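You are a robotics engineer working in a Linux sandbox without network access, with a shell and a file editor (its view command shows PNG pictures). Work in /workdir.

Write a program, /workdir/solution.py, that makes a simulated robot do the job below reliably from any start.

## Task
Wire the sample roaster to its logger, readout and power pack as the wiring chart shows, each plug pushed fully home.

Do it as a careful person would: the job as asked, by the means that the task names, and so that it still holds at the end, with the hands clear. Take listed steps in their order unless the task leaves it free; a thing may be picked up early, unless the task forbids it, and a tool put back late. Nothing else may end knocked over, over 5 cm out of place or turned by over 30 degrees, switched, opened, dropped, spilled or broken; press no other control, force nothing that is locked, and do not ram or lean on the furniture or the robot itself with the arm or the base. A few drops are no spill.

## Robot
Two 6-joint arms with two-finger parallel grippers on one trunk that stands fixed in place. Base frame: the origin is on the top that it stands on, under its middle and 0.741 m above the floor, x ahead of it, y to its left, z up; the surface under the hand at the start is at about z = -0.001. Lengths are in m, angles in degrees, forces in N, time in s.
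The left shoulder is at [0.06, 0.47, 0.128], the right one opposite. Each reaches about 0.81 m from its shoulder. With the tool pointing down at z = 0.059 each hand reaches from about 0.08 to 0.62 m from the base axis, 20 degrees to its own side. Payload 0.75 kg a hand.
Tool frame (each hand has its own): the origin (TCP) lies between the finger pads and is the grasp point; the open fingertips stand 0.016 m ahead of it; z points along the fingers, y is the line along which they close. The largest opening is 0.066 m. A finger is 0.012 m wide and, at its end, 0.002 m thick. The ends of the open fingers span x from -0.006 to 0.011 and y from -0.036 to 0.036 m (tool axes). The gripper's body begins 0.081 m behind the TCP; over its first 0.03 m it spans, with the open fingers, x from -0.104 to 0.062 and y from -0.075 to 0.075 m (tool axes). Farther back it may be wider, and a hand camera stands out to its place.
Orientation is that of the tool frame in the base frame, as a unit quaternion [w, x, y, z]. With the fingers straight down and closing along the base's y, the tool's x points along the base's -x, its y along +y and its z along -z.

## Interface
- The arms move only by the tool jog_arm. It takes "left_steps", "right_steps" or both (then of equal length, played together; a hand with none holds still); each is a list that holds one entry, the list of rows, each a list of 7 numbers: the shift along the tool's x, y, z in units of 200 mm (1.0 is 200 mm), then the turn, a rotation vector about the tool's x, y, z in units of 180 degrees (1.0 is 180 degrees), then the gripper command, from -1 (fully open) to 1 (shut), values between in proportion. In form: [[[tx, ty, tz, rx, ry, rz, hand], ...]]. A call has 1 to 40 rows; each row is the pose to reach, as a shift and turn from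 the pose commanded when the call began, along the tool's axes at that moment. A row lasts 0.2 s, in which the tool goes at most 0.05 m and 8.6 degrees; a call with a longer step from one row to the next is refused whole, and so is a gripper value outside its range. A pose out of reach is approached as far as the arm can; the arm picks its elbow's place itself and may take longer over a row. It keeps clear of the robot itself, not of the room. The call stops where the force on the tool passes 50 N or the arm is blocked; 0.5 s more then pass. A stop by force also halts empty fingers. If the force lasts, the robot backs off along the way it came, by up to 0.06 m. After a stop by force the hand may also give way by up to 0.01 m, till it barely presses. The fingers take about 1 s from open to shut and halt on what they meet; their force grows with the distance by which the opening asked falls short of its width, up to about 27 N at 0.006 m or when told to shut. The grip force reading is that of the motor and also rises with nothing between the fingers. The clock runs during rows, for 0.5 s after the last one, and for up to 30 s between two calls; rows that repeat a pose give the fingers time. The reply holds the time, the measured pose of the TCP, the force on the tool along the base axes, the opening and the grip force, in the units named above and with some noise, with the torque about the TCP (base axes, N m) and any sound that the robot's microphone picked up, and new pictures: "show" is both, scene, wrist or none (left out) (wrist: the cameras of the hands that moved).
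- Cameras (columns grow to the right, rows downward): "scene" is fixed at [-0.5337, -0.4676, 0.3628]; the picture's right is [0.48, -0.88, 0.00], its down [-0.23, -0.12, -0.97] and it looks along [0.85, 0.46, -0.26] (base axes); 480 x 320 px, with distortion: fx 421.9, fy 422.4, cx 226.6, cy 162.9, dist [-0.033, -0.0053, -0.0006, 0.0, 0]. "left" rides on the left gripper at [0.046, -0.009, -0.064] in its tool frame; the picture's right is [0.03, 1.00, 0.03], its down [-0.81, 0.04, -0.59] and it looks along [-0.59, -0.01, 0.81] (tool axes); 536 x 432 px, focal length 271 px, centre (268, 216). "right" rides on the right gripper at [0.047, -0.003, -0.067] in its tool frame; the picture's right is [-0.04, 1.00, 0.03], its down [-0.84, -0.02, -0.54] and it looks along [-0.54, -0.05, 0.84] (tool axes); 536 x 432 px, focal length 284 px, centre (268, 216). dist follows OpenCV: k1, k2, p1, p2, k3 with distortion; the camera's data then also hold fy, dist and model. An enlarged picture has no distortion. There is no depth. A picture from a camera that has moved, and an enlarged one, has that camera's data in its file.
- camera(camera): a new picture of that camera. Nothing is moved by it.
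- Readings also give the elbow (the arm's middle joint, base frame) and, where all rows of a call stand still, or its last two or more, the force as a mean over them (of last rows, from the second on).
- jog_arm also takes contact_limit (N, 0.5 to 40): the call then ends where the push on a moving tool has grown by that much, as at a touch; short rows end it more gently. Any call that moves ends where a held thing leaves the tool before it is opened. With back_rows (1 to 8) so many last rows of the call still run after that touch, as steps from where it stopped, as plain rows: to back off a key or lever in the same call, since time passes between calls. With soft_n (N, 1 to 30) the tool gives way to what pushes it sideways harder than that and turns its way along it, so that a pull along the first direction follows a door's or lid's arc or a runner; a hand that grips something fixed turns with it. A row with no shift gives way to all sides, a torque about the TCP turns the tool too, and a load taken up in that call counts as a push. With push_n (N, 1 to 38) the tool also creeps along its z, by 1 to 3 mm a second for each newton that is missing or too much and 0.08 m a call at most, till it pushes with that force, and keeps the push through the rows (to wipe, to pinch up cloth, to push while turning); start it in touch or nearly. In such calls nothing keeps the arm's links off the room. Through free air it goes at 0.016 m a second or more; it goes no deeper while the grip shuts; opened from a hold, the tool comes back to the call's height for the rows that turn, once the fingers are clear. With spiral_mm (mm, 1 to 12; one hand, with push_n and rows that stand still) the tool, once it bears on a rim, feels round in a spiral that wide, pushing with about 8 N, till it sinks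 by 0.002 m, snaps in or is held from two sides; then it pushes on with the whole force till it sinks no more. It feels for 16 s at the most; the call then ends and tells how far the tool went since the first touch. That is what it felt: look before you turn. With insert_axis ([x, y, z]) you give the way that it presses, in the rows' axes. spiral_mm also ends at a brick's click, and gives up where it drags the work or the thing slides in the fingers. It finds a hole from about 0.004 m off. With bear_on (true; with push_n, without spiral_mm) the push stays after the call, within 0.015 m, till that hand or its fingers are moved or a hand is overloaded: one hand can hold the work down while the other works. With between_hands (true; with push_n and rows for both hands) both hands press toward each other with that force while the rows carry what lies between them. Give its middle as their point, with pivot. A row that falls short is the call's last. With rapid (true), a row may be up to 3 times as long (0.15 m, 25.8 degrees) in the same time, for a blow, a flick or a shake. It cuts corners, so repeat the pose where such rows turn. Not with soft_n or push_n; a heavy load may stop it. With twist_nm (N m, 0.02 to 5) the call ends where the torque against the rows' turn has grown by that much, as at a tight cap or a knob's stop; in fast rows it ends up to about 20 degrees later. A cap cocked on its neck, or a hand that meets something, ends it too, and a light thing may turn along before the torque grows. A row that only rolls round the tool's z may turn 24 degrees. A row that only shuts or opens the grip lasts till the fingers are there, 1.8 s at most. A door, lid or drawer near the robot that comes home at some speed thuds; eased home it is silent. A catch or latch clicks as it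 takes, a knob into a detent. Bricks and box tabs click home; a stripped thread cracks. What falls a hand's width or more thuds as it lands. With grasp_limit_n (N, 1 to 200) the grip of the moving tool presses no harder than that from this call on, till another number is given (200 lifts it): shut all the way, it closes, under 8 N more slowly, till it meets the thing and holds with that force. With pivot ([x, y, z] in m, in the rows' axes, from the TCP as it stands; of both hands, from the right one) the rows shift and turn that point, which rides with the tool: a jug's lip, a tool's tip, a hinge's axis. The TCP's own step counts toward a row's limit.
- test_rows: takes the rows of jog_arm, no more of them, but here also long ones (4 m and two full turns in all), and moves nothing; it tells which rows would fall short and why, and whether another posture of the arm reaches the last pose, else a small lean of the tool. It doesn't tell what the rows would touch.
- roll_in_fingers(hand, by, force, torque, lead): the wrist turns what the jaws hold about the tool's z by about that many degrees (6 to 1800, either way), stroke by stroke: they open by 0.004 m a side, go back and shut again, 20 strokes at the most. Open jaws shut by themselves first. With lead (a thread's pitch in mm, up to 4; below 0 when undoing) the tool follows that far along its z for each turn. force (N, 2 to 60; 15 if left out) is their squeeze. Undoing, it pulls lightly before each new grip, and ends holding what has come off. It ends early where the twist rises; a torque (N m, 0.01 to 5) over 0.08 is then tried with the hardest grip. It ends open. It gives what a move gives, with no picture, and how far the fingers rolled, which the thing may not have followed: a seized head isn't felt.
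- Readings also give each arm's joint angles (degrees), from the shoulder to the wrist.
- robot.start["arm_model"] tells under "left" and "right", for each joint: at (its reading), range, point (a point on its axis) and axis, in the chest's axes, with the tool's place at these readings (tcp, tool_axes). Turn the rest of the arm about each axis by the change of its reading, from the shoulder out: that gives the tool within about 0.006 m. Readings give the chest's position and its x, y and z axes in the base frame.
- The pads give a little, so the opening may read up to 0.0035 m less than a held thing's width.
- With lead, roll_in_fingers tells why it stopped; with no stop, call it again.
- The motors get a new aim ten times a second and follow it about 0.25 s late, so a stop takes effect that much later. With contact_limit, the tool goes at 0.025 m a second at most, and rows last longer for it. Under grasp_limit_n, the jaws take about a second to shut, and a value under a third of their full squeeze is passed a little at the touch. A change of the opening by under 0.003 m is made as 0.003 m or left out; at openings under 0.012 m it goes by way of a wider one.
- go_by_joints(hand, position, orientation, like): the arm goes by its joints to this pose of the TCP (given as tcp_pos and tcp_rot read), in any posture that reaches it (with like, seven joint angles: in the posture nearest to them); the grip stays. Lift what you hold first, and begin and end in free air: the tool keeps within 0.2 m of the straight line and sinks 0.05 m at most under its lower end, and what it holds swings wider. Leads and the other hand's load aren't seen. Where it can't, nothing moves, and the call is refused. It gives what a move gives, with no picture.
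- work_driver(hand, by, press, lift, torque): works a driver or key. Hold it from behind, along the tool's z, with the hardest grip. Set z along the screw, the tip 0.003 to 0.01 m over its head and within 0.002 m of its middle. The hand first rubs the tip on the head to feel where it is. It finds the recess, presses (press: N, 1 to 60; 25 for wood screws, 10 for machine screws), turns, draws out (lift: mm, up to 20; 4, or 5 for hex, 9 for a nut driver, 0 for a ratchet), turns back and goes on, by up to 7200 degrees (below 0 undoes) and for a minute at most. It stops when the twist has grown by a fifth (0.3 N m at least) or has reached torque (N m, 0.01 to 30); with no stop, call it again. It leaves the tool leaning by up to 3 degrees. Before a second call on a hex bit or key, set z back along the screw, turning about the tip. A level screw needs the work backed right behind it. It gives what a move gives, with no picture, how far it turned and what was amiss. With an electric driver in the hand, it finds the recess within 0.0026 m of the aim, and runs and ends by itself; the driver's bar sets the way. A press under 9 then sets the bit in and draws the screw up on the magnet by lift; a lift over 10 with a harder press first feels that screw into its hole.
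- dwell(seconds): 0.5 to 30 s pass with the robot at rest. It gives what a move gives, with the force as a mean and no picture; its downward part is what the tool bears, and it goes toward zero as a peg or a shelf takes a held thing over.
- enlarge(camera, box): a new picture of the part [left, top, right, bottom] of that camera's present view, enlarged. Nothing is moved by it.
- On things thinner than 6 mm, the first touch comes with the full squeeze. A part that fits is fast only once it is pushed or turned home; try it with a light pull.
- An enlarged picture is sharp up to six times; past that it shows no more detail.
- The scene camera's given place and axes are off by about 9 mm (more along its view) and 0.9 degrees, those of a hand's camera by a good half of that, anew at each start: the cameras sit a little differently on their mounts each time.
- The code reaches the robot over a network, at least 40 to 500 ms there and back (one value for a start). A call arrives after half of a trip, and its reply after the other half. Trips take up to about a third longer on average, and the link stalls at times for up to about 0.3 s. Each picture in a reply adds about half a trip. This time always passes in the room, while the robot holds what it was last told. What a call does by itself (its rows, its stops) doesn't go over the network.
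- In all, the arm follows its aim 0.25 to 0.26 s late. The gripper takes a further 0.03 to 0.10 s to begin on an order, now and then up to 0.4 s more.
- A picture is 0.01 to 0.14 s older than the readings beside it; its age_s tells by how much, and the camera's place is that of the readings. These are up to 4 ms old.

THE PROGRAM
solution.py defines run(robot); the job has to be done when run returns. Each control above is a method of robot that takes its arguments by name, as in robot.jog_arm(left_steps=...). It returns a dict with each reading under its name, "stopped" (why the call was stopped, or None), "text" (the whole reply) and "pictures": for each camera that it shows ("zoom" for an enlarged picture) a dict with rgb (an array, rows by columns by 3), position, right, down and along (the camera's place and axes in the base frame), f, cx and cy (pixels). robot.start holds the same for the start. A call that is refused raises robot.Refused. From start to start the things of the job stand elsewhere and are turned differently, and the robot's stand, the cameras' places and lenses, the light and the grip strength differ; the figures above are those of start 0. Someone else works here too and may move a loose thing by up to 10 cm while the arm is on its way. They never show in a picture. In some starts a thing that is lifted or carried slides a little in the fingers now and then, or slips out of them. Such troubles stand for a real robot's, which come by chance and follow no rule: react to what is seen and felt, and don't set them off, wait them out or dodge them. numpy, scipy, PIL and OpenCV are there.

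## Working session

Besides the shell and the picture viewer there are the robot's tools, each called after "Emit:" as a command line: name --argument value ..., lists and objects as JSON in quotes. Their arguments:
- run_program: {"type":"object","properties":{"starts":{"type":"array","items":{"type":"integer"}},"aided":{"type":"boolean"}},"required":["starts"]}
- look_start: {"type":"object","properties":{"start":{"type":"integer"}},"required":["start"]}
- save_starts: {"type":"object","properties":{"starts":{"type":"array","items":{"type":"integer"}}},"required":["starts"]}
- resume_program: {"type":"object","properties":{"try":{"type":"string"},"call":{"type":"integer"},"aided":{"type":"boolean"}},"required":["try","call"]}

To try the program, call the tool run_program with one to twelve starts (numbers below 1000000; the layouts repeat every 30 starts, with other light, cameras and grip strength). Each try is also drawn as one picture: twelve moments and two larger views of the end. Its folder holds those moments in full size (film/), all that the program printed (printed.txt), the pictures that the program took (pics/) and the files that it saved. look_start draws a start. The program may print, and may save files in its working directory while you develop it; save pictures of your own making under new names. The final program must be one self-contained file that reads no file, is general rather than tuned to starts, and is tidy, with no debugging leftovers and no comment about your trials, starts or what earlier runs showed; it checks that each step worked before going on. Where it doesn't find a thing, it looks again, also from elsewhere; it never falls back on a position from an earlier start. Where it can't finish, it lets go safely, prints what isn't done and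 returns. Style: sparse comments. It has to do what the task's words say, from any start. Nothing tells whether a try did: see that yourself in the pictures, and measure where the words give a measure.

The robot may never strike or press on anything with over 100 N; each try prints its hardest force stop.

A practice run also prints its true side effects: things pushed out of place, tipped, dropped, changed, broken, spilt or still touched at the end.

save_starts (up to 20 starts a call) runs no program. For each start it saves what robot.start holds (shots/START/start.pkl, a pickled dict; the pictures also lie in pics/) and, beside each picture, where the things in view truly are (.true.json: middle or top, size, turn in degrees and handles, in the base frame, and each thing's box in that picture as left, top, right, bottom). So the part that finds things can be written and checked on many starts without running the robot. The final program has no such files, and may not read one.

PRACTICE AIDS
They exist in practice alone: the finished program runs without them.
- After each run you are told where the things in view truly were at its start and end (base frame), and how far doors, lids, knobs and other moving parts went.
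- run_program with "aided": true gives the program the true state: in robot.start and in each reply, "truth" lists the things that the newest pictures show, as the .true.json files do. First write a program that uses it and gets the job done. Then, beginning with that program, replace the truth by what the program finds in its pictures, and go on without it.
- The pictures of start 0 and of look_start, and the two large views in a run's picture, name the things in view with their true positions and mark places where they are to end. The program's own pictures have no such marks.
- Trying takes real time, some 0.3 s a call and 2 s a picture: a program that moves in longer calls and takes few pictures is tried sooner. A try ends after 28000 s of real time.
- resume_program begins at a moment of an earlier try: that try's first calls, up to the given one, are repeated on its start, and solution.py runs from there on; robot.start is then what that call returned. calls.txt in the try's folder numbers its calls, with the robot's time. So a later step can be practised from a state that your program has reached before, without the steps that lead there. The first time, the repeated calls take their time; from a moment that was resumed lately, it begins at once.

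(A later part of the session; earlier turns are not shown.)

Emit:
run_program --starts '[120,121,123,124,128,125]' --aided true

```text
start 120: the program ran to its end; ended at 801 s after 454 calls; force stops 4, the hardest at 57 N; side effects: none; picture: runs/017_start120/film.png
truly, at the start (base frame, m): red lead middle [0.219, -0.026, 0.001]; red plug middle [0.307, 0.184, 0.005], turned -6.0 degrees; red plug middle [0.16, -0.24, 0.005], turned 179.0 degrees; yellow lead middle [0.156, -0.105, 0.003]; yellow plug middle [0.13, -0.332, 0.005], turned 172.0 degrees; green lead middle [0.282, -0.069, 0.003]; green plug middle [0.375, 0.089, 0.005], turned -51.0 degrees; green plug middle [0.306, -0.235, 0.005], turned -140.0 degrees; blue lead middle [0.245, -0.198, 0.001]; blue plug middle [0.257, -0.045, 0.005], turned -20.0 degrees; blue plug middle [0.201, -0.357, 0.005], turned 147.0 degrees; white lead middle [0.148, -0.127, 0.003]; white plug middle [0.227, 0.05, 0.005], turned -46.0 degrees; white plug middle [0.087, -0.314, 0.005], turned 143.0 degrees; wiring chart middle [0.513, -0.207, 0.165], turned -105.0 degrees; tube cap middle [0.461, 0.39, 0.006], turned -107.0 degrees
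truly, at the end (base frame, m): red lead middle [0.301, 0.117, 0.012]; red plug middle [0.44, 0.218, 0.031], turned -105.0 degrees; red plug middle [0.368, -0.037, 0.031], turned -105.0 degrees; yellow lead middle [0.29, 0.073, 0.013]; yellow plug middle [0.426, 0.168, 0.031], turned -105.0 degrees; yellow plug middle [0.359, -0.078, 0.031], turned -105.0 degrees; green lead middle [0.3, 0.072, 0.019]; green plug middle [0.414, 0.117, 0.031], turned -106.0 degrees; green plug middle [0.38, 0.003, 0.031], turned -105.0 degrees; blue lead middle [0.249, -0.179, 0.014]; blue plug middle [0.346, -0.118, 0.031], turned -105.0 degrees; blue plug middle [0.301, -0.28, 0.031], turned -105.0 degrees; white lead middle [0.218, -0.261, 0.014]; white plug middle [0.335, -0.158, 0.031], turned -105.0 degrees; white plug middle [0.268, -0.405, 0.03], turned -106.0 degrees; tube cap middle [0.222, 0.425, 0.006], turned -73.0 degrees

start 121: the program ran to its end; ended at 610 s after 326 calls; force stops 0; side effects: none; picture: runs/017_start121/film.png
truly, at the start (base frame, m): red lead middle [0.313, 0.047, 0.002]; red plug middle [0.313, 0.279, 0.004], turned 17.0 degrees; red plug middle [0.317, -0.186, 0.005], turned -175.0 degrees; yellow lead middle [0.289, -0.048, -0.001]; yellow plug middle [0.224, 0.177, 0.003], turned 16.0 degrees; yellow plug middle [0.353, -0.274, 0.003], turned -164.0 degrees; green lead middle [0.314, 0.106, -0.001]; green plug middle [0.375, 0.271, 0.003], turned -47.0 degrees; green plug middle [0.352, -0.077, 0.003], turned -156.0 degrees; blue lead middle [0.463, -0.114, -0.001]; blue plug middle [0.455, 0.056, 0.003], turned -7.0 degrees; blue plug middle [0.439, -0.274, 0.003], turned 147.0 degrees; white lead middle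 [0.258, -0.111, -0.001]; white plug middle [0.218, 0.088, 0.003], turned -2.0 degrees; white plug middle [0.299, -0.309, 0.003], turned -166.0 degrees; wiring chart middle [0.655, -0.066, 0.154], turned -85.0 degrees
truly, at the end (base frame, m): red lead middle [0.338, 0.21, 0.011]; red plug middle [0.436, 0.351, 0.03], turned -85.0 degrees; red plug middle [0.456, 0.086, 0.03], turned -86.0 degrees; yellow lead middle [0.341, 0.157, 0.013]; yellow plug middle [0.44, 0.297, 0.03], turned -86.0 degrees; yellow plug middle [0.459, 0.043, 0.03], turned -85.0 degrees; green lead middle [0.347, 0.18, 0.013]; green plug middle [0.444, 0.244, 0.03], turned -86.0 degrees; green plug middle [0.452, 0.128, 0.03], turned -85.0 degrees; blue lead middle [0.382, -0.09, 0.013]; blue plug middle [0.46, 0.0, 0.03], turned -85.0 degrees; blue plug middle [0.473, -0.167, 0.03], turned -86.0 degrees; white lead middle [0.389, -0.185, 0.014]; white plug middle [0.464, -0.043, 0.03], turned -86.0 degrees; white plug middle [0.484, -0.296, 0.03], turned -85.0 degrees; tube cap middle [0.306, 0.457, 0.004], turned -125.0 degrees

start 123: the program crashed; ended at 689 s after 403 calls; force stops 0; side effects: none; picture: runs/017_start123/film.png
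truly, at the start (base frame, m): red lead middle [0.307, 0.14, -0.006]; red plug middle [0.323, -0.09, -0.003], turned 179.0 degrees; yellow lead middle [0.219, -0.141, -0.005]; yellow plug middle [0.248, 0.068, -0.002], turned 27.0 degrees; yellow plug middle [0.167, -0.351, -0.003], turned -153.0 degrees; green lead middle [0.374, 0.041, -0.004]; green plug middle [0.4, 0.229, -0.003], turned -16.0 degrees; green plug middle [0.413, -0.133, -0.001], turned -145.0 degrees; blue lead middle [0.387, -0.125, -0.005]; blue plug middle [0.356, 0.042, -0.002], turned 11.0 degrees; blue plug middle [0.363, -0.283, -0.003], turned 138.0 degrees; white lead middle [0.28, -0.078, -0.006]; white plug middle [0.283, 0.123, -0.003], turned -1.0 degrees; white plug middle [0.278, -0.279, -0.003], turned 179.0 degrees; wiring chart middle [0.627, -0.09, 0.149], turned -93.0 degrees; tube cap middle [0.435, 0.413, -0.001], turned -57.0 degrees
truly, at the end (base frame, m): red lead middle [0.352, 0.167, 0.006]; red plug middle [0.466, 0.293, 0.023], turned -93.0 degrees; red plug middle [0.449, 0.028, 0.023], turned -93.0 degrees; yellow lead middle [0.284, 0.131, -0.001]; yellow plug middle [0.463, 0.242, 0.023], turned -92.0 degrees; yellow plug middle [0.198, -0.071, -0.003], turned -178.0 degrees; green lead middle [0.366, 0.1, 0.005]; green plug middle [0.462, 0.191, 0.023], turned -92.0 degrees; green plug middle [0.451, 0.069, 0.022], turned -92.0 degrees; blue lead middle [0.358, -0.139, 0.008]; blue plug middle [0.443, -0.053, 0.024], turned -93.0 degrees; blue plug middle [0.436, -0.223, 0.022], turned -91.0 degrees; white lead middle [0.353, -0.23, 0.007]; white plug middle [0.442, -0.094, 0.023], turned -92.0 degrees; white plug middle [0.429, -0.352, 0.022], turned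 -93.0 degrees; tube cap middle [0.273, 0.399, -0.001], turned -146.0 degrees
Traceback (most recent call last):
  File "solution.py", line 1696, in run
    keep('start', start=robot.start); _run(Spy(robot))
                                      ~~~~^^^^^^^^^^^^
  File "solution.py", line 1676, in run
    Wiring(work, Bench(work, views)).wire()
    ~~~~~~~~~~~~~~~~~~~~~~~~~~~~~~~~~~~~~^^
  File "solution.py", line 1656, in wire
    self.bench.search(wanted, 4 if any(wanted[plug.colour] for plug in self.bench.plugs) else 40)
    ~~~~~~~~~~~~~~~~~^^^^^^^^^^^^^^^^^^^^^^^^^^^^^^^^^^^^^^^^^^^^^^^^^^^^^^^^^^^^^^^^^^^^^^^^^^^^
  File "solution.py", line 1157, in search
    top = self.look_down(place, work.busy if work.busy and abs(place[1]) < 0.1 else nearer)
  File "solution.py", line 1133, in look_down
    work.travel(arm, tool, WIDE)
    ~~~~~~~~~~~^^^^^^^^^^^^^^^^^
  File "solution.py", line 956, in travel
    self.take_way(arm, ways, widest, 0.035)
    ~~~~~~~~~~~~~^^^^^^^^^^^^^^^^^^^^^^^^^^
  File "solution.py", line 945, in take_way
    arm.go(*best, step=step)
    ~~~~~~^^^^^^^^^^^^^^^^^^
  File "solution.py", line 269, in go
    stopped = self.send(commands + commands[-1:])['stopped']
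              ~~~~~~~~~^^^^^^^^^^^^^^^^^^^^^^^^^^
  File "solution.py", line 258, in send
    reply = self.robot.jog_arm(**{self.name + '_steps': [rows]}, **options)
  File "solution.py", line 1683, in call
    o = getattr(s.r, n)(**k)
Refused: row 6 steps farther than a row can; nothing moved

start 124: the program ran to its end; ended at 784 s after 407 calls; force stops 0; side effects: none; picture: runs/017_start124/film.png
truly, at the start (base frame, m): red lead middle [0.324, 0.035, -0.002]; red plug middle [0.414, 0.245, 0.001], turned -11.0 degrees; yellow lead middle [0.156, -0.027, -0.003]; yellow plug middle [0.285, 0.144, 0.001], turned -7.0 degrees; yellow plug middle [0.029, -0.183, 0.001], turned -165.0 degrees; green lead middle [0.315, -0.024, -0.002]; green plug middle [0.339, 0.167, 0.001], turned -7.0 degrees; green plug middle [0.285, -0.215, 0.001], turned 170.0 degrees; blue lead middle [0.224, -0.237, -0.001]; blue plug middle [0.252, -0.07, 0.006], turned -3.0 degrees; white lead middle [0.237, -0.109, -0.002]; white plug middle [0.245, 0.083, 0.001], turned 21.0 degrees; wiring chart middle [0.522, -0.255, 0.164], turned -102.0 degrees; tube cap middle [0.242, 0.298, 0.002], turned -149.0 degrees; tube cap middle [0.309, 0.342, 0.002], turned -101.0 degrees; tube cap middle [0.418, 0.341, 0.002], turned -150.0 degrees
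truly, at the end (base frame, m): red lead middle [0.299, 0.046, 0.008]; red plug middle [0.429, 0.166, 0.027], turned -102.0 degrees; red plug middle [0.37, -0.093, 0.027], turned -102.0 degrees; yellow lead middle [0.348, -0.033, 0.024]; yellow plug middle [0.418, 0.115, 0.027], turned -102.0 degrees; yellow plug middle [0.358, -0.132, 0.026], turned -103.0 degrees; green lead middle [0.294, 0.029, 0.01]; green plug middle [0.407, 0.065, 0.027], turned -102.0 degrees; green plug middle [0.379, -0.052, 0.027], turned -102.0 degrees; blue lead middle [0.227, -0.251, 0.003]; blue plug middle [0.349, -0.174, 0.026], turned -101.0 degrees; blue plug middle [0.176, -0.405, 0.001], turned 178.0 degrees; white lead middle [0.271, -0.323, 0.008]; white plug middle [0.33, -0.148, 0.031], turned -28.0 degrees; white plug middle [0.288, -0.465, 0.027], turned -101.0 degrees; tube cap middle [0.418, 0.341, 0.002], turned -150.0 degrees

start 128: the program ran to its end; ended at 680 s after 383 calls; force stops 0; side effects: none; picture: runs/017_start128/film.png
truly, at the start (base frame, m): red lead middle [0.345, 0.034, 0.001]; red plug middle [0.348, 0.254, 0.005], turned -17.0 degrees; red plug middle [0.344, -0.182, 0.005], turned 146.0 degrees; yellow lead middle [0.237, -0.003, 0.001]; yellow plug middle [0.276, 0.224, 0.005], turned -22.0 degrees; yellow plug middle [0.159, -0.212, 0.005], turned 146.0 degrees; green lead middle [0.447, 0.04, 0.001]; green plug middle [0.406, 0.21, 0.005], turned 54.0 degrees; green plug middle [0.432, -0.152, 0.005], turned 180.0 degrees; blue lead middle [0.404, -0.177, 0.001]; blue plug middle [0.399, -0.008, 0.005], turned 1.0 degrees; blue plug middle [0.343, -0.322, 0.005], turned 130.0 degrees; white lead middle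 [0.275, -0.112, 0.001]; white plug middle [0.269, 0.084, 0.005], turned 5.0 degrees; white plug middle [0.216, -0.297, 0.005], turned 155.0 degrees; tube cap middle [0.262, 0.327, 0.006], turned -64.0 degrees
truly, at the end (base frame, m): red lead middle [0.396, 0.051, 0.019]; red plug middle [0.47, 0.225, 0.031], turned -88.0 degrees; red plug middle [0.468, -0.04, 0.031], turned -88.0 degrees; yellow lead middle [0.36, 0.049, 0.014]; yellow plug middle [0.47, 0.173, 0.031], turned -90.0 degrees; yellow plug middle [0.468, -0.082, 0.031], turned -90.0 degrees; green lead middle [0.369, 0.064, 0.011]; green plug middle [0.47, 0.12, 0.031], turned -90.0 degrees; green plug middle [0.468, 0.002, 0.031], turned -89.0 degrees; blue lead middle [0.409, -0.174, 0.021]; blue plug middle [0.466, -0.124, 0.031], turned -91.0 degrees; blue plug middle [0.467, -0.291, 0.031], turned -91.0 degrees; white lead middle [0.384, -0.288, 0.013]; white plug middle [0.466, -0.166, 0.031], turned -90.0 degrees; white plug middle [0.467, -0.422, 0.031], turned -90.0 degrees; tube cap middle [0.215, 0.426, 0.006], turned -74.0 degrees

start 125: the program crashed; ended at 328 s after 161 calls; force stops 0; side effects: none; picture: runs/017_start125/film.png
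truly, at the start (base frame, m): red lead middle [0.286, 0.011, -0.004]; red plug middle [0.346, 0.228, -0.001], turned -47.0 degrees; red plug middle [0.26, -0.221, -0.001], turned 168.0 degrees; yellow lead middle [0.117, -0.141, -0.005]; yellow plug middle [0.209, 0.04, -0.001], turned -53.0 degrees; yellow plug middle [0.152, -0.358, -0.001], turned -170.0 degrees; green lead middle [0.391, -0.033, -0.004]; green plug middle [0.399, 0.135, -0.001], turned 40.0 degrees; green plug middle [0.355, -0.208, -0.001], turned -163.0 degrees; blue lead middle [0.315, -0.174, -0.005]; blue plug middle [0.35, -0.009, -0.001], turned 0.0 degrees; blue plug middle [0.301, -0.34, -0.001], turned -167.0 degrees; white lead middle [0.281, -0.127, -0.005]; white plug middle [0.312, 0.048, -0.001], turned 23.0 degrees; white plug middle [0.229, -0.295, -0.001], turned -163.0 degrees; wiring chart middle [0.574, -0.172, 0.143], turned -96.0 degrees
truly, at the end (base frame, m): red lead middle [0.327, 0.067, 0.002]; red plug middle [0.466, 0.216, 0.026], turned -101.0 degrees; red plug middle [0.254, -0.154, 0.0], turned 171.0 degrees; yellow lead middle [0.117, -0.141, -0.005]; yellow plug middle [0.209, 0.04, -0.001], turned -53.0 degrees; yellow plug middle [0.152, -0.358, -0.001], turned -170.0 degrees; green lead middle [0.354, -0.014, 0.016]; green plug middle [0.412, 0.075, 0.001], turned 7.0 degrees; green plug middle [0.424, -0.003, 0.026], turned -100.0 degrees; blue lead middle [0.292, -0.177, 0.004]; blue plug middle [0.36, -0.052, 0.004], turned -73.0 degrees; blue plug middle [0.365, -0.293, 0.026], turned -101.0 degrees; white lead middle [0.254, -0.189, 0.001]; white plug middle [0.389, -0.172, 0.026], turned -101.0 degrees; white plug middle [0.203, -0.352, -0.001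], turned 179.0 degrees; tube cap middle [0.236, 0.462, 0.0], turned -114.0 degrees
Traceback (most recent call last):
  File "solution.py", line 1696, in run
    keep('start', start=robot.start); _run(Spy(robot))
                                      ~~~~^^^^^^^^^^^^
  File "solution.py", line 1676, in run
    Wiring(work, Bench(work, views)).wire()
    ~~~~~~~~~~~~~~~~~~~~~~~~~~~~~~~~~~~~~^^
  File "solution.py", line 1659, in wire
    self.serve(plug, socket)
    ~~~~~~~~~~^^^^^^^^^^^^^^
  File "solution.py", line 1623, in serve
    self.take(plug, arm, grip)
    ~~~~~~~~~^^^^^^^^^^^^^^^^^
  File "solution.py", line 1422, in take
    arm.run_up(hover, -0.024 * UP, 1)
    ~~~~~~~~~~^^^^^^^^^^^^^^^^^^^^^^^
  File "solution.py", line 288, in run_up
    if self.send([(self.q + self.lead + commands[0]) / 2] + commands)['stopped']:
       ~~~~~~~~~^^^^^^^^^^^^^^^^^^^^^^^^^^^^^^^^^^^^^^^^^^^^^^^^^^^^^
  File "solution.py", line 258, in send
    reply = self.robot.jog_arm(**{self.name + '_steps': [rows]}, **options)
  File "solution.py", line 1683, in call
    o = getattr(s.r, n)(**k)
Refused: row 1 steps farther than a row can; nothing moved
```

```bash
cd /workdir; for s in 120 121 128; do echo "--- $s"; grep -E "== next|!!|gap|RESULT|lay down|rake|tow|search|~" runs/017_start$s/log.txt | cut -c1-150; done
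```

```text
--- 120
[  11] == next green 3
[  53]    ~ 44.2 ['stopped in row 7 (right hand): the arm was blocked; the commanded pose is now the measured']
[  56]   gap green -0.6 1.0
[  56] == next green 2
[  88] !! trouble the plug has slid too far in the fingers
[  89] lay down [0.3476 0.1421 0.0029] -16
[ 104] == next blue 6
[ 145]   gap blue -0.1 1.0
[ 145] == next blue 8
[ 184]   gap blue 0.6 1.0
[ 184] == next white 7
[ 187] tow 0.17 3 right [-0.119  0.011  0.   ]
[ 210] == next red 0
[ 260]   gap red 0.4 1.0
[ 260] == next green 2
[ 306]   gap green -0.2 1.0
[ 306] == next red 4
[ 356]   gap red 0.3 1.0
[ 356] == next yellow 5
[ 409]   gap yellow -0.7 1.0
[ 409] == next white 9
[ 421] lay down [ 0.089  -0.315   0.0029] -58
[ 429] == next white 9
[ 487]    ~ 472.5 ['stopped in row 5 (right hand): the force on the tool passed its limit at 54 N (the reading']
[ 489]    ~ 474.5 ['stopped in row 4 (right hand): the force on the tool passed its limit at 57 N (the reading']
[ 493]   gap white 2.4 1.0
[ 496]   gap white 2.0 0.97
[ 521]    ~ 500.3 ['stopped in row 6 (right hand): the force on the tool passed its limit at 50 N (the reading']
[ 525]    ~ 502.4 ['stopped in row 4 (right hand): the force on the tool passed its limit at 50 N (the reading']
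[ 529]   gap white 2.5 1.0
[ 532]   gap white 2.2 0.97
[ 550]   gap white 1.8 1.0
[ 550] == next yellow 1
[ 566] lay down [0.1345 0.1234 0.0029] 16
[ 574]    ~ 557.7 ['right hand out of reach, approached as far as the arm can: row 17 (row 17: the arm would m']
[ 574] !! trouble the right arm did not get where it was sent
[ 575] lay down [0.1518 0.0925 0.0029] -16
[ 576]    ~ 560.0 ['right hand out of reach, approached as far as the arm can: row 3 (row 3: the arm would mee']
[ 576] !! recover the right arm did not get where it was sent
[ 579] search ['yellow'] [0.0976 0.1399 0.0029]
[ 585] == next white 7
[ 593] !! trouble no hand can get at the white plug
[ 593] == next white 7
[ 597] tow 0.09 1 right [ 0.015 -0.058  0.   ]
[ 610] == next white 7
[ 651]   gap white -0.4 1.0
[ 651] == next yellow 1
[ 669] lay down [0.1389 0.1388 0.0029] 14
[ 676]    ~ 677.8 ['right hand out of reach, approached as far as the arm can: row 17 (row 17: the arm would m']
[ 676] !! trouble the right arm did not get where it was sent
[ 676] lay down [0.1322 0.1152 0.0029] -4
[ 678]    ~ 680.2 ['right hand out of reach, approached as far as the arm can: row 3 (row 3: the arm would mee']
[ 678] !! recover the right arm did not get where it was sent
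[ 680] search ['yellow'] [0.0976 0.1399 0.0029]
[ 687] == next yellow 1
[ 701] lay down [0.1424 0.1512 0.0029] 15
[ 707]    ~ 719.5 ['right hand out of reach, approached as far as the arm can: row 16 (row 16: the arm would m']
[ 707] !! trouble the right arm did not get where it was sent
[ 708] lay down [0.1328 0.1174 0.0029] -4
[ 709]    ~ 721.7 ['right hand out of reach, approached as far as the arm can: row 3 (row 3: the arm would mee']
[ 709] !! recover the right arm did not get where it was sent
[ 711]    ~ 723.8 ['right hand out of reach, approached as far as the arm can: row 2 (row 2: the arm would mee']
[ 711] !! recover the right arm did not get where it was sent
[ 711] search ['yellow'] [0.0976 0.1399 0.0029]
[ 717] == next yellow 1
[ 763]   gap yellow 1.1 1.0
[ 763] RESULT ++++++++++
[ 769]   gap green -0.3 1.0
[ 772]   gap red 1.3 1.0
[ 774]   gap yellow -0.1 1.0
[ 776]   gap blue -0.4 1.0
[ 778]   gap white 0.1 1.0
[ 781]   gap blue 1.0 1.0
[ 784]   gap white 1.3 1.0
--- 121
[   9] == next blue 6
[  15] rake 0.004 0 left 30
[  23] == next green 2
[  64]   gap green -0.4 1.0
[  64] == next blue 8
[  78] lay down [ 0.4092 -0.244   0.0036] 4
[  93] == next blue 8
[ 130]   gap blue 0.3 1.0
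[ 130] == next green 3
[ 183]   gap green -0.4 1.0
[ 183] == next blue 6
[ 224]   gap blue -0.7 1.0
[ 224] == next red 0
[ 278]   gap red -0.3 0.98
[ 278] == next red 4
[ 287] tow 0.15 11 left [0.062 0.066 0.   ]
[ 307] == next red 4
[ 353]   gap red -0.4 1.0
[ 353] == next yellow 5
[ 403]   gap yellow -0.4 1.0
[ 403] == next white 9
[ 449]   gap white 0.2 1.0
[ 449] == next yellow 1
[ 501]   gap yellow -0.4 1.0
[ 501] == next white 7
[ 506] !! trouble the white plug is no longer where it was
[ 506] search ['white'] [0.209  0.0297 0.0035]
[ 508] search ['white'] [0.2047 0.0895 0.0035]
[ 510] search ['white'] [ 0.2133 -0.0302  0.0035]
[ 512] == next white 7
[ 556]   gap white -0.4 1.0
[ 556] RESULT ++++++++++
[ 564]   gap green 0.1 0.83
[ 569]   gap green -0.8 1.0
[ 572]   gap red -0.5 0.99
[ 574]   gap yellow -0.3 1.0
[ 580]   gap blue -0.8 1.0
[ 583]   gap white -0.3 1.0
[ 586]   gap blue 0.5 1.0
[ 588]   gap white -0.3 1.0
--- 128
[   8] == next green 3
[  58]   gap green -0.0 1.0
[  58] == next blue 6
[  99]   gap blue -0.3 1.0
[  99] == next green 2
[ 156]   gap green -0.6 0.99
[ 156] == next red 0
[ 206]   gap red -0.7 1.0
[ 206] == next red 4
[ 241] !! trouble the plug has slid too far in the fingers
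[ 243] lay down [0.3794 0.0506 0.0069] 0
[ 256] == next blue 8
[ 258] !! trouble the blue plug is no longer where it was
[ 258] search ['blue'] [ 0.4058 -0.1247  0.0068]
[ 260] search ['blue'] [ 0.4062 -0.1847  0.0068]
[ 262] search ['blue'] [ 0.3471 -0.3051  0.0068]
[ 264] search ['blue'] [ 0.4066 -0.2447  0.0068]
[ 265] == next red 4
[ 313]   gap red -0.3 1.0
[ 313] search ['blue'] [ 0.4658 -0.1242  0.0068]
[ 315] search ['blue'] [ 0.4058 -0.1247  0.0068]
[ 317] search ['blue'] [ 0.3471 -0.3051  0.0068]
[ 319] search ['blue'] [ 0.4066 -0.2447  0.0068]
[ 321] == next white 7
[ 368]   gap white 2.5 1.0
[ 397]    ~ 343.0 ['stopped in row 6 (right hand): the arm was blocked; the commanded pose is now the measured']
[ 402]    ~ 345.5 ['stopped in row 6 (right hand): the arm was blocked; the commanded pose is now the measured']
[ 406]   gap white 1.3 1.0
[ 406] search ['blue'] [ 0.4062 -0.1847  0.0068]
[ 409] search ['blue'] [ 0.4058 -0.1247  0.0068]
[ 411] search ['blue'] [ 0.3471 -0.3051  0.0068]
[ 413] search ['blue'] [ 0.3467 -0.2451  0.0068]
[ 414] == next yellow 1
[ 460]   gap yellow -0.4 1.0
[ 460] == next blue 8
[ 480] lay down [ 0.3055 -0.091   0.0069] 0
[ 505] == next blue 8
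[ 565]   gap blue -0.2 1.0
[ 565] == next white 9
[ 568] !! trouble the white plug is no longer where it was
[ 568] == next yellow 5
[ 570] !! trouble the yellow plug is no longer where it was
[ 570] search ['yellow'] [ 0.1662 -0.1865  0.0068]
[ 572] == next yellow 5
[ 575] tow 0.15 9 right [0.028 0.086 0.   ]
[ 597] == next yellow 5
[ 646]   gap yellow -0.1 1.0
[ 646] == next white 9
[ 660] lay down [ 0.2065 -0.2234  0.0069] -65
[ 673] == next white 9
[ 734]   gap white 0.7 1.0
[ 734] RESULT ++++++++++
[ 739]   gap green -0.8 1.0
[ 745]   gap red -0.3 1.0
[ 747]   gap yellow -0.2 1.0
[ 750]   gap blue -0.3 0.98
[ 753]   gap white 0.5 1.0
[ 755]   gap blue -0.3 0.93
[ 758]   gap white 0.7 1.0
```

```bash
cd /workdir && for s in 123 124 125; do echo "--- $s"; grep -E "== next|!!|gap|RESULT|lay down|rake|tow|search|~" runs/017_start$s/log.txt | cut -c1-130; done
```

```text
--- 123
[  12] == next green 3
[  24] lay down [ 0.3508 -0.1451 -0.0028] -56
[  31] == next green 3
[  40] !! trouble the green plug does not lie as it seemed to
[  42] == next white 9
[  98]   gap white 0.9 1.0
[  98] == next green 3
[ 152]   gap green 0.2 0.98
[ 152] == next blue 8
[ 223]   gap blue -0.9 0.99
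[ 223] == next green 2
[ 281]   gap green 2.2 0.9
[ 305]   gap green -1.5 0.97
[ 305] == next white 7
[ 315] tow 0.1 3 right [-0.006 -0.09   0.   ]
[ 329] == next yellow 1
[ 380]   gap yellow 0.5 1.0
[ 380] == next red 4
[ 436]    ~ 405.6 ['stopped in row 6 (left hand): the arm was blocked; the commanded pose is now the measured ']
[ 440]    ~ 408.1 ['stopped in row 6 (left hand): the arm was blocked; the commanded pose is now the measured ']
[ 444]    ~ 410.6 ['stopped in row 6 (left hand): the arm was blocked; the commanded pose is now the measured ']
[ 449]    ~ 413.1 ['stopped in row 6 (left hand): the arm was blocked; the commanded pose is now the measured ']
[ 453]   gap red -3.6 0.42
[ 456]   gap red -2.5 0.26
[ 456] == next red 4
[ 496]    ~ 451.6 ['stopped in row 6 (left hand): the arm was blocked; the commanded pose is now the measured ']
[ 500]    ~ 454.1 ['stopped in row 6 (left hand): the arm was blocked; the commanded pose is now the measured ']
[ 503]    ~ 456.6 ['stopped in row 6 (left hand): the arm was blocked; the commanded pose is now the measured ']
[ 507]    ~ 459.3 ['stopped in row 7 (left hand): the arm was blocked (hand on something outside); the command']
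[ 512]   gap red -3.2 0.25
[ 515]   gap red -2.1 0.27
[ 515] == next red 4
[ 578]   gap red 0.5 1.0
[ 578] == next white 7
[ 613]   gap white -0.1 1.0
[ 613] == next blue 6
[ 617] tow 0.14 13 right [ 0.045 -0.111  0.   ]
[ 637] == next blue 6
[ 689]   gap blue -1.0 1.0
[ 689] == next red 0
[ 753]   gap red -0.8 1.0
[ 753] == next yellow 5
[ 757] !! trouble the yellow plug is no longer where it was
[ 757] search ['yellow'] [ 0.1745 -0.4913 -0.0029]
[ 759] search ['yellow'] [ 0.1709 -0.5512 -0.0029]
[ 761] search ['yellow'] [ 0.1964 -0.132  -0.0029]
--- 124
[   9] search ['yellow'] [ 0.2827  0.0934 -0.0003]
[  14] == next green 3
[  62]   gap green -0.2 1.0
[  62] == next green 2
[ 107]   gap green -0.0 1.0
[ 107] == next red 4
[ 113] !! trouble no hand can get at the red plug
[ 113] == next red 4
[ 116] !! trouble no hand can get at the red plug
[ 116] == next blue 8
[ 122]    ~ 126.9 ['right hand out of reach, approached as far as the arm can: row 20 (row 20: the arm would m']
[ 122] !! trouble the right arm did not get where it was sent
[ 122] == next red 4
[ 126] !! trouble no hand can get at the red plug
[ 126] == next yellow 1
[ 188]   gap yellow -0.2 0.99
[ 188] == next red 0
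[ 251]   gap red 0.7 1.0
[ 251] == next blue 6
[ 311]   gap blue -0.1 1.0
[ 311] == next white 9
[ 393]   gap white -2.8 0.8
[ 393] == next blue 8
[ 400]    ~ 347.0 ['right hand out of reach, approached as far as the arm can: row 22 (row 22: the arm would m']
[ 400] !! trouble the right arm did not get where it was sent
[ 400] == next white 7
[ 403] !! trouble the white plug is no longer where it was
[ 403] == next red 4
[ 413] lay down [ 0.2696 -0.1361 -0.0003] -12
[ 442] == next red 4
[ 517]   gap red 0.3 1.0
[ 517] == next blue 8
[ 525]    ~ 448.9 ['right hand out of reach, approached as far as the arm can: row 17 (row 17: the arm would m']
[ 525] !! trouble the right arm did not get where it was sent
[ 525] == next blue 8
[ 532]    ~ 460.6 ['right hand out of reach, approached as far as the arm can: row 19 (row 19: the arm would m']
[ 532] !! trouble the right arm did not get where it was sent
[ 532] == next yellow 5
[ 689]    ~ 554.4 ['stopped in row 5 (right hand): the arm was blocked (hand on something outside); the comman']
[ 693]    ~ 556.9 ['stopped in row 5 (right hand): the arm was blocked (hand on something outside); the comman']
[ 699]    ~ 559.6 ['stopped in row 6 (right hand): the arm was blocked (hand on something outside); the comman']
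[ 708]   gap yellow 2.9 0.84
[ 712]   gap yellow 2.7 0.92
[ 743]    ~ 586.4 ['stopped in row 6 (right hand): the arm was blocked; the commanded pose is now the measured']
[ 752]    ~ 589.0 ['stopped in row 5 (right hand): the arm was blocked; the commanded pose is now the measured']
[ 759]    ~ 591.5 ['stopped in row 5 (right hand): the arm was blocked; the commanded pose is now the measured']
[ 766]   gap yellow 2.8 0.79
[ 770]   gap yellow 2.3 0.9
[ 799]    ~ 617.7 ['stopped in row 6 (right hand): the arm was blocked; the commanded pose is now the measured']
[ 807]    ~ 620.2 ['stopped in row 5 (right hand): the arm was blocked; the commanded pose is now the measured']
[ 814]    ~ 622.9 ['stopped in row 6 (right hand): the arm was blocked; the commanded pose is now the measured']
[ 823]   gap yellow 3.0 0.77
[ 826]   gap yellow 2.6 0.91
[ 826] == next white 7
[ 829] tow 0.17 17 right [-0.084 -0.085  0.   ]
[ 837] !! trouble the fingers do not hold the white cord alone
[ 839] == next white 7
[ 844] tow 0.13 9 right [-0.043 -0.112  0.   ]
[ 854] !! trouble the fingers do not hold the white cord alone
[ 859] == next white 7
[ 863] tow 0.12 7 right [-0.084 -0.086  0.   ]
[ 875] !! trouble the fingers do not hold the white cord alone
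[ 880] == next white 7
[ 884] tow 0.09 7 right [-0.052 -0.073  0.   ]
[ 894] !! trouble the fingers do not hold the white cord alone
[ 898] == next white 7
[ 903] !! trouble what looked like a white plug is none
[ 903] == next blue 8
[ 910]    ~ 727.5 ['right hand out of reach, approached as far as the arm can: row 20 (row 20: the arm would m']
[ 910] !! trouble the right arm did not get where it was sent
[ 910] == next blue 8
[ 916]    ~ 736.8 ['right hand out of reach, approached as far as the arm can: row 15 (row 15: the arm would m']
[ 916] !! trouble the right arm did not get where it was sent
[ 916] == next blue 8
[ 923]    ~ 748.0 ['right hand out of reach, approached as far as the arm can: row 19 (row 19: the arm would m']
[ 923] !! trouble the right arm did not get where it was sent
[ 923] == next blue 8
[ 932]    ~ 760.4 ['right hand out of reach, approached as far as the arm can: row 21 (row 21: the arm would m']
[ 932] !! trouble the right arm did not get where it was sent
[ 932] RESULT +++++?+--+
[ 937]   gap green -0.2 1.0
[ 940]   gap red 0.1 0.93
[ 943]   gap yellow 3.0 0.96
[ 945]   gap blue 0.4 0.95
[ 949]   gap white 0.5 1.0
--- 125
[  12] == next green 3
[  53]    ~ 47.1 ['stopped in row 6 (right hand): the arm was blocked; the commanded pose is now the measured']
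[  56]   gap green 0.0 1.0
[  56] == next white 7
[ 124]   gap white -0.7 0.94
[ 124] == next green 2
[ 137] !! trouble the green plug does not lie as it seemed to
[ 138] == next red 0
[ 185]   gap red 0.5 1.0
[ 185] == next blue 8
[ 232]   gap blue -0.8 1.0
[ 233] == next yellow 5
[ 238]    ~ 225.1 ['right hand out of reach, approached as far as the arm can: row 19 (row 19: the arm would m']
[ 238] !! trouble the right arm did not get where it was sent
[ 238] == next blue 6
[ 258] lay down [ 0.3477 -0.0681 -0.0004] -11
[ 281] == next green 2
[ 286] !! trouble the green plug is no longer where it was
[ 286] search ['green'] [ 0.4392  0.0938 -0.0006]
[ 286] search ['green'] [ 0.3803  0.1049 -0.0006]
[ 288] == next green 2
[ 298] !! trouble the green plug does not lie as it seemed to
[ 299] == next green 2
[ 314] !! trouble the green plug does not lie as it seemed to
[ 315] == next blue 6
```

View /workdir/runs/017_start124/film.png

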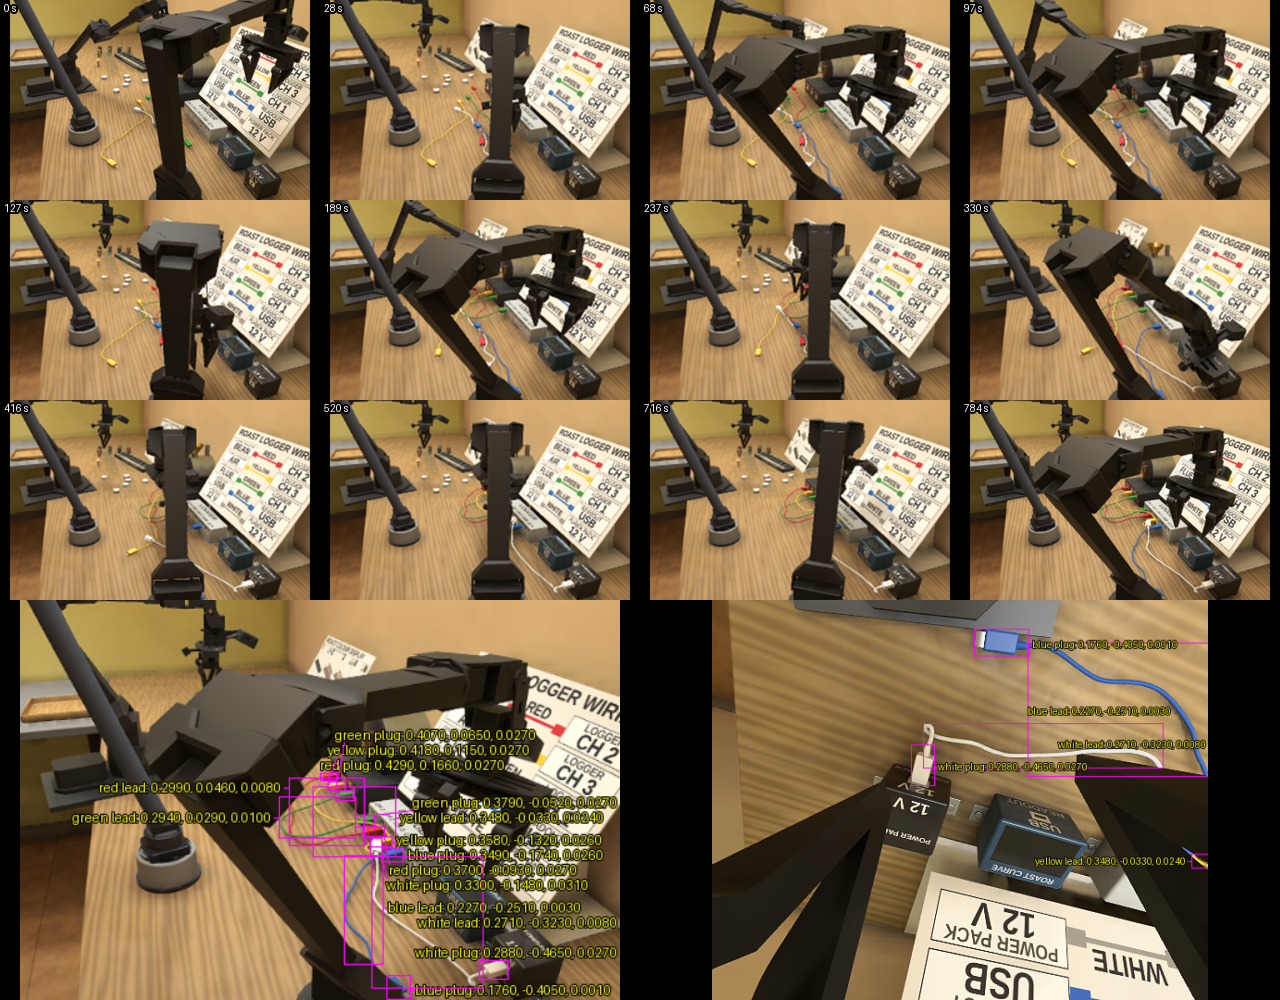

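```bash
cd /workdir && ls runs/017_start124; head -c 600 runs/017_start124/calls.txt; echo; grep -n -i "reach" runs/017_start12[04]/calls.txt | cut -c1-300 | head; sed -n '/409\] == next white 9/,/550\] == next yellow/p' runs/017_start120/log.txt | cut -c1-150
```

```text
calls.txt
data.pkl
film
film.png
log.txt
pics
printed.txt
solution.py
1 4.0 s jog_arm
2 5.9 s jog_arm
3 14.2 s jog_arm
4 14.4 s camera
5 18.6 s jog_arm
6 21.7 s jog_arm
7 21.9 s camera
8 22.3 s enlarge
9 28.4 s jog_arm
10 28.6 s enlarge
11 31.1 s jog_arm
12 31.3 s enlarge
13 33.8 s jog_arm
14 35.3 s jog_arm
15 41.1 s jog_arm
16 42.4 s jog_arm
17 42.6 s enlarge
18 45.1 s jog_arm
19 47.4 s jog_arm
20 49.7 s jog_arm
21 51.8 s jog_arm
22 52.7 s jog_arm
23 54.8 s jog_arm
24 55.7 s jog_arm
25 57.4 s jog_arm
26 58.9 s jog_arm
27 59.1 s enlarge
28 63.7 s jog_arm
29 68.4 s jog_arm
30 68.6 s camera
31 69.1 s enlarge
32 75.8 s jog_arm
33 77.0 s jog_arm
34 77.2 s enlarge
35
[ 409] == next white 9
[ 413] inspect white [ 0.0798 -0.3248  0.0032] -85 0.92 d -0.212
[ 414] grip 1.56 right 0 0 True
[ 416]   hover [0.  2.2 0. ] [-0.01 -0.07  1.  ] 1.01 0.88 z 6.5
[ 418]   hover [ 0.  -0.  -1.3] [-0.09 -0.13  0.99] 1.009 0.84 z 5.3
[ 420]   miss [-1.6 -0.4  2.5]
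[ 421]   shut 15.4
[ 421] lay down [ 0.089  -0.315   0.0029] -58
[ 429] == next white 9
[ 432] inspect white [ 0.0909 -0.3197  0.0035] -65 0.97 d -0.203
[ 433] grip 0.39 right 20 0.003 False
[ 436]   hover [-1.2  0.3  1.2] [-0. -0.  1.] 1.01 1.0 z 8.0
[ 438]   hover [-0.   0.3  0.6] [-0.03 -0.02  1.  ] 1.01 1.0 z 8.6
[ 439]   miss [ 0.1  0.2 -0.7]
[ 440]   shut 15.0
[ 450]   held [ 6.1 -0.6 15.4] [-0.2  0.1 -0.4] 0.98
[ 450]   sight None
[ 457]     before [-3.5 -0.2  1. ] for -0.0 -0.0 0.0
[ 461]     advance [ 0.9  0.  -1.1] for -0.0 -0.0 0.0
[ 464]     press 10 [ 1.5  0.3 -1.4] 
[ 466]     press 17.5 [ 1.6  0.2 -2.6] 
[ 470]     before [-2.8  0.  -1.8] for 1.2 -0.0 -0.6
[ 472]     advance [ 1.2 -0.5 -1.2] for 1.2 -0.0 -0.6
[ 475]     press 10 [ 3.8 -0.2 -1.3] 
[ 478]     press 10.0 [ 4.2 -0.1 -1.3] 
[ 480]     press 17.5 [ 5.2 -0.5 -1.2] 
[ 483]     press 25.0 [ 5.3 -0.6 -1.3] 
[ 486]     press 32.5 [ 7.9 -0.4 -1.1] 
[ 487]    ~ 472.5 ['stopped in row 5 (right hand): the force on the tool passed its limit at 54 N (the reading']
[ 488]     press 32.5 [ 7.9 -0.4 -1.3] 
[ 489]    ~ 474.5 ['stopped in row 4 (right hand): the force on the tool passed its limit at 57 N (the reading']
[ 490]     press 40.0 [ 8.4 -0.6 -1.5] 
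[ 491]   held [ 6.6 -0.8 15.2] [ 0.4 -3.4 -0.1] 0.86
[ 493]   gap white 2.4 1.0
[ 496]   gap white 2.0 0.97
[ 500]   down [ 1.9  0.5 -0.6]
[ 503]   shove 4.3
[ 507]     shove 12 [-4.4  0.9  1.7] False
[ 512]     shove 20 [-4.4  1.1  1.6] False
[ 517]     shove 27 [-4.3  1.3  1.4] False
[ 521]    ~ 500.3 ['stopped in row 6 (right hand): the force on the tool passed its limit at 50 N (the reading']
[ 522]     shove 33 [-3.9  1.1  1.2] False
[ 525]    ~ 502.4 ['stopped in row 4 (right hand): the force on the tool passed its limit at 50 N (the reading']
[ 527]     shove 39 [-2.6  1.1  0.9] False
[ 529]   gap white 2.5 1.0
[ 532]   gap white 2.2 0.97
[ 536]   down [ 1.3  0.4 -0.3]
[ 538]   shove 4.6
[ 543]     shove 12 [-3.4  0.6  2.5] False
[ 547]     shove 20 [-3.   1.2  2.8] True
[ 550]   gap white 1.8 1.0
[ 550] == next yellow 1
```

```bash
cd /workdir && sed -n '/380\] == next red 4/,/578\] == next white/p' runs/017_start123/log.txt | cut -c1-120; sed -n '/56\] == next green 2/,/104\] == next/p' runs/017_start120/log.txt | cut -c1-120;  sed -n '/206\] == next red 4/,/256\] == next/p' runs/017_start128/log.txt | cut -c1-120
```

```text
[ 380] == next red 4
[ 383] inspect red [ 0.3264 -0.0894 -0.0053] -88 0.99 d -0.132
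[ 384] grip 0.01 left 30 0 False
[ 387]   hover [-1.5 -0.8  1.1] [-0.01  0.01  1.  ] 1.005 0.99 z 4.7
[ 388]   hover [-0.   0.5  0.6] [-0.01  0.    1.  ] 1.003 0.99 z 5.4
[ 389]   miss [ 0.8 -0.2 -0.4]
[ 391]   shut 14.5
[ 408]   held [ 1.  -0.2 15.5] [ 0.3 -0.4  0.4] 0.98
[ 408]   sight [-0.    0.23 -0.  ]
[ 417]     before [-3.9 -0.3 -1. ] for 0.1 0.0 -0.0
[ 421]     advance [ 0.7 -0.7  0.9] for 0.1 0.0 -0.0
[ 424]     press 10 [3.7 0.3 1.9] 
[ 428]     press 10.0 [ 3.7 -1.1  2.7] 
[ 433]     press 17.5 [ 3.8 -3.9  2.9] 
[ 436]    ~ 405.6 ['stopped in row 6 (left hand): the arm was blocked; the commanded pose is now the measured ']
[ 437]     press 25.0 [ 4.4 -3.7  1.3] 
[ 440]    ~ 408.1 ['stopped in row 6 (left hand): the arm was blocked; the commanded pose is now the measured ']
[ 441]     press 32.5 [ 8.1 -2.3 -0.8] 
[ 444]    ~ 410.6 ['stopped in row 6 (left hand): the arm was blocked; the commanded pose is now the measured ']
[ 446]     press 32.5 [ 9.8 -2.9 -1.4] 
[ 449]    ~ 413.1 ['stopped in row 6 (left hand): the arm was blocked; the commanded pose is now the measured ']
[ 450]     press 40.0 [10.9 -3.1 -2.2] 
[ 450]   held [ 1.5  0.  13.9] [-1.  10.3  0. ] 0.89
[ 453]   gap red -3.6 0.42
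[ 456]   gap red -2.5 0.26
[ 456] == next red 4
[ 459] inspect red [ 0.4235 -0.0152 -0.004 ] -34 0.97 d -0.038
[ 459] grip 0.01 left 30 0 False
[ 461]   hover [-1.8 -0.2  3.1] [-0.28 -0.    0.96] 1.005 1.0 z 8.1
[ 463]   hover [-0.5  0.3  1.3] [-0.3   0.    0.96] 1.003 0.99 z 9.4
[ 464]   miss [0.4 0.8 0.3]
[ 465]   shut 14.5
[ 473]   held [ 1.8 -0.2 15.6] [-0.1 -1.2  0.4] 0.98
[ 473]   sight [-0.   -0.11  0.08]
[ 482]     before [-4.3 -0.2 -0.6] for 0.1 0.0 -0.0
[ 486]     advance [1.7 0.2 0.2] for 0.1 0.0 -0.0
[ 490]     press 10 [3.  0.1 1.8] 
[ 494]     press 17.5 [ 3.7 -0.1  2.1] 
[ 496]    ~ 451.6 ['stopped in row 6 (left hand): the arm was blocked; the commanded pose is now the measured ']
[ 497]     press 25.0 [8.6 0.1 1.4] 
[ 500]    ~ 454.1 ['stopped in row 6 (left hand): the arm was blocked; the commanded pose is now the measured ']
[ 500]     press 25.0 [10.1  0.5  0.3] 
[ 503]    ~ 456.6 ['stopped in row 6 (left hand): the arm was blocked; the commanded pose is now the measured ']
[ 504]     press 32.5 [12.6  0.9  0.1] 
[ 507]    ~ 459.3 ['stopped in row 7 (left hand): the arm was blocked (hand on something outside); the command']
[ 508]     press 40.0 [23.4  6.6  0.3] 
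[ 509]   held [11.9  0.1 13.7] [ 0.1 12.3  1.2] 0.67
[ 512]   gap red -3.2 0.25
[ 515]   gap red -2.1 0.27
[ 515] == next red 4
[ 518] inspect red [ 0.4227 -0.0163 -0.0039] -35 0.97 d -0.039
[ 518] grip 0.14 right 30 0.003 False
[ 524]   hover [-2.3 -1.1  3.1] [-0.27 -0.    0.96] 1.005 1.0 z 8.3
[ 526]   hover [-0.1  0.1  0.4] [-0.28  0.    0.96] 1.004 1.0 z 8.7
[ 527]   miss [-0.7  0.7  0.9]
[ 528]   shut 14.5
[ 536]   held [ 4.9 -0.4 15.7] [ 0.  -0.5 -0.2] 1.0
[ 536]   sight [-0.   -0.4   0.19]
[ 545]     before [-3.9  0.1 -0.6] for 0.1 -0.0 -0.0
[ 549]     advance [ 0.7 -0.4  0.3] for 0.1 -0.0 -0.0
[ 552]     press 10 [ 3.2 -0.1  1.8] 
[ 556]     press 10.0 [3.  2.3 3.2] 
[ 561]     before [-2.3  0.4 -0.7] for 1.9 0.0 -0.6
[ 565]     advance [ 2.9 -0.  -0.1] for 1.9 0.0 -0.6
[ 570]     press 10 [10.6 -0.1 -1.4] 
[ 573]     press 10.0 [13.9 -0.1 -1.4] 
[ 576]     press 10.0 [15.  -0.2 -1.4] *
[ 578]   gap red 0.5 1.0
[ 578] == next white 7
[  56] == next green 2
[  63] inspect green [0.372  0.0907 0.0037] 66 0.97 d -0.042
[  64] grip 0.15 left 25 -0.004 False
[  69]   hover [-0.4  1.7 -0.5] [0.01 1.   0.  ] 1.018 0.98 z 6.5
[  71]   hover [-0.1  0.1  0.1] [0.03 1.   0.  ] 1.014 0.97 z 6.5
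[  72]   miss [-1.   0.2 -0.3]
[  73]   shut 11.4
[  88]   held [-2.5  0.4 15.6] [-0.5  0.4  2.7] 0.98
[  88]   sight [0.   0.26 0.13]
[  88] !! trouble the plug has slid too far in the fingers
[  89] lay down [0.3476 0.1421 0.0029] -16
[ 104] == next blue 6
[ 206] == next red 4
[ 211] inspect red [ 0.3487 -0.1677  0.0065] -77 0.92 d -0.137
[ 211] grip 0.19 right 20 0.003 False
[ 214]   hover [ 1.  -1.6 -0.2] [-0.12  0.    0.99] 1.015 0.88 z 5.7
[ 216]   hover [0.2 0.3 0.4] [-0.15  0.01  0.99] 1.015 0.77 z 6.1
[ 217]   miss [1.3 0.6 0.1]
[ 219]   shut 14.9
[ 241]   held [ 8.2  1.3 16. ] [-0.1 -6.5 -1.5] 0.94
[ 241]   sight [-0.    0.25 -0.27]
[ 241] !! trouble the plug has slid too far in the fingers
[ 243] lay down [0.3794 0.0506 0.0069] 0
[ 256] == next blue 8
```

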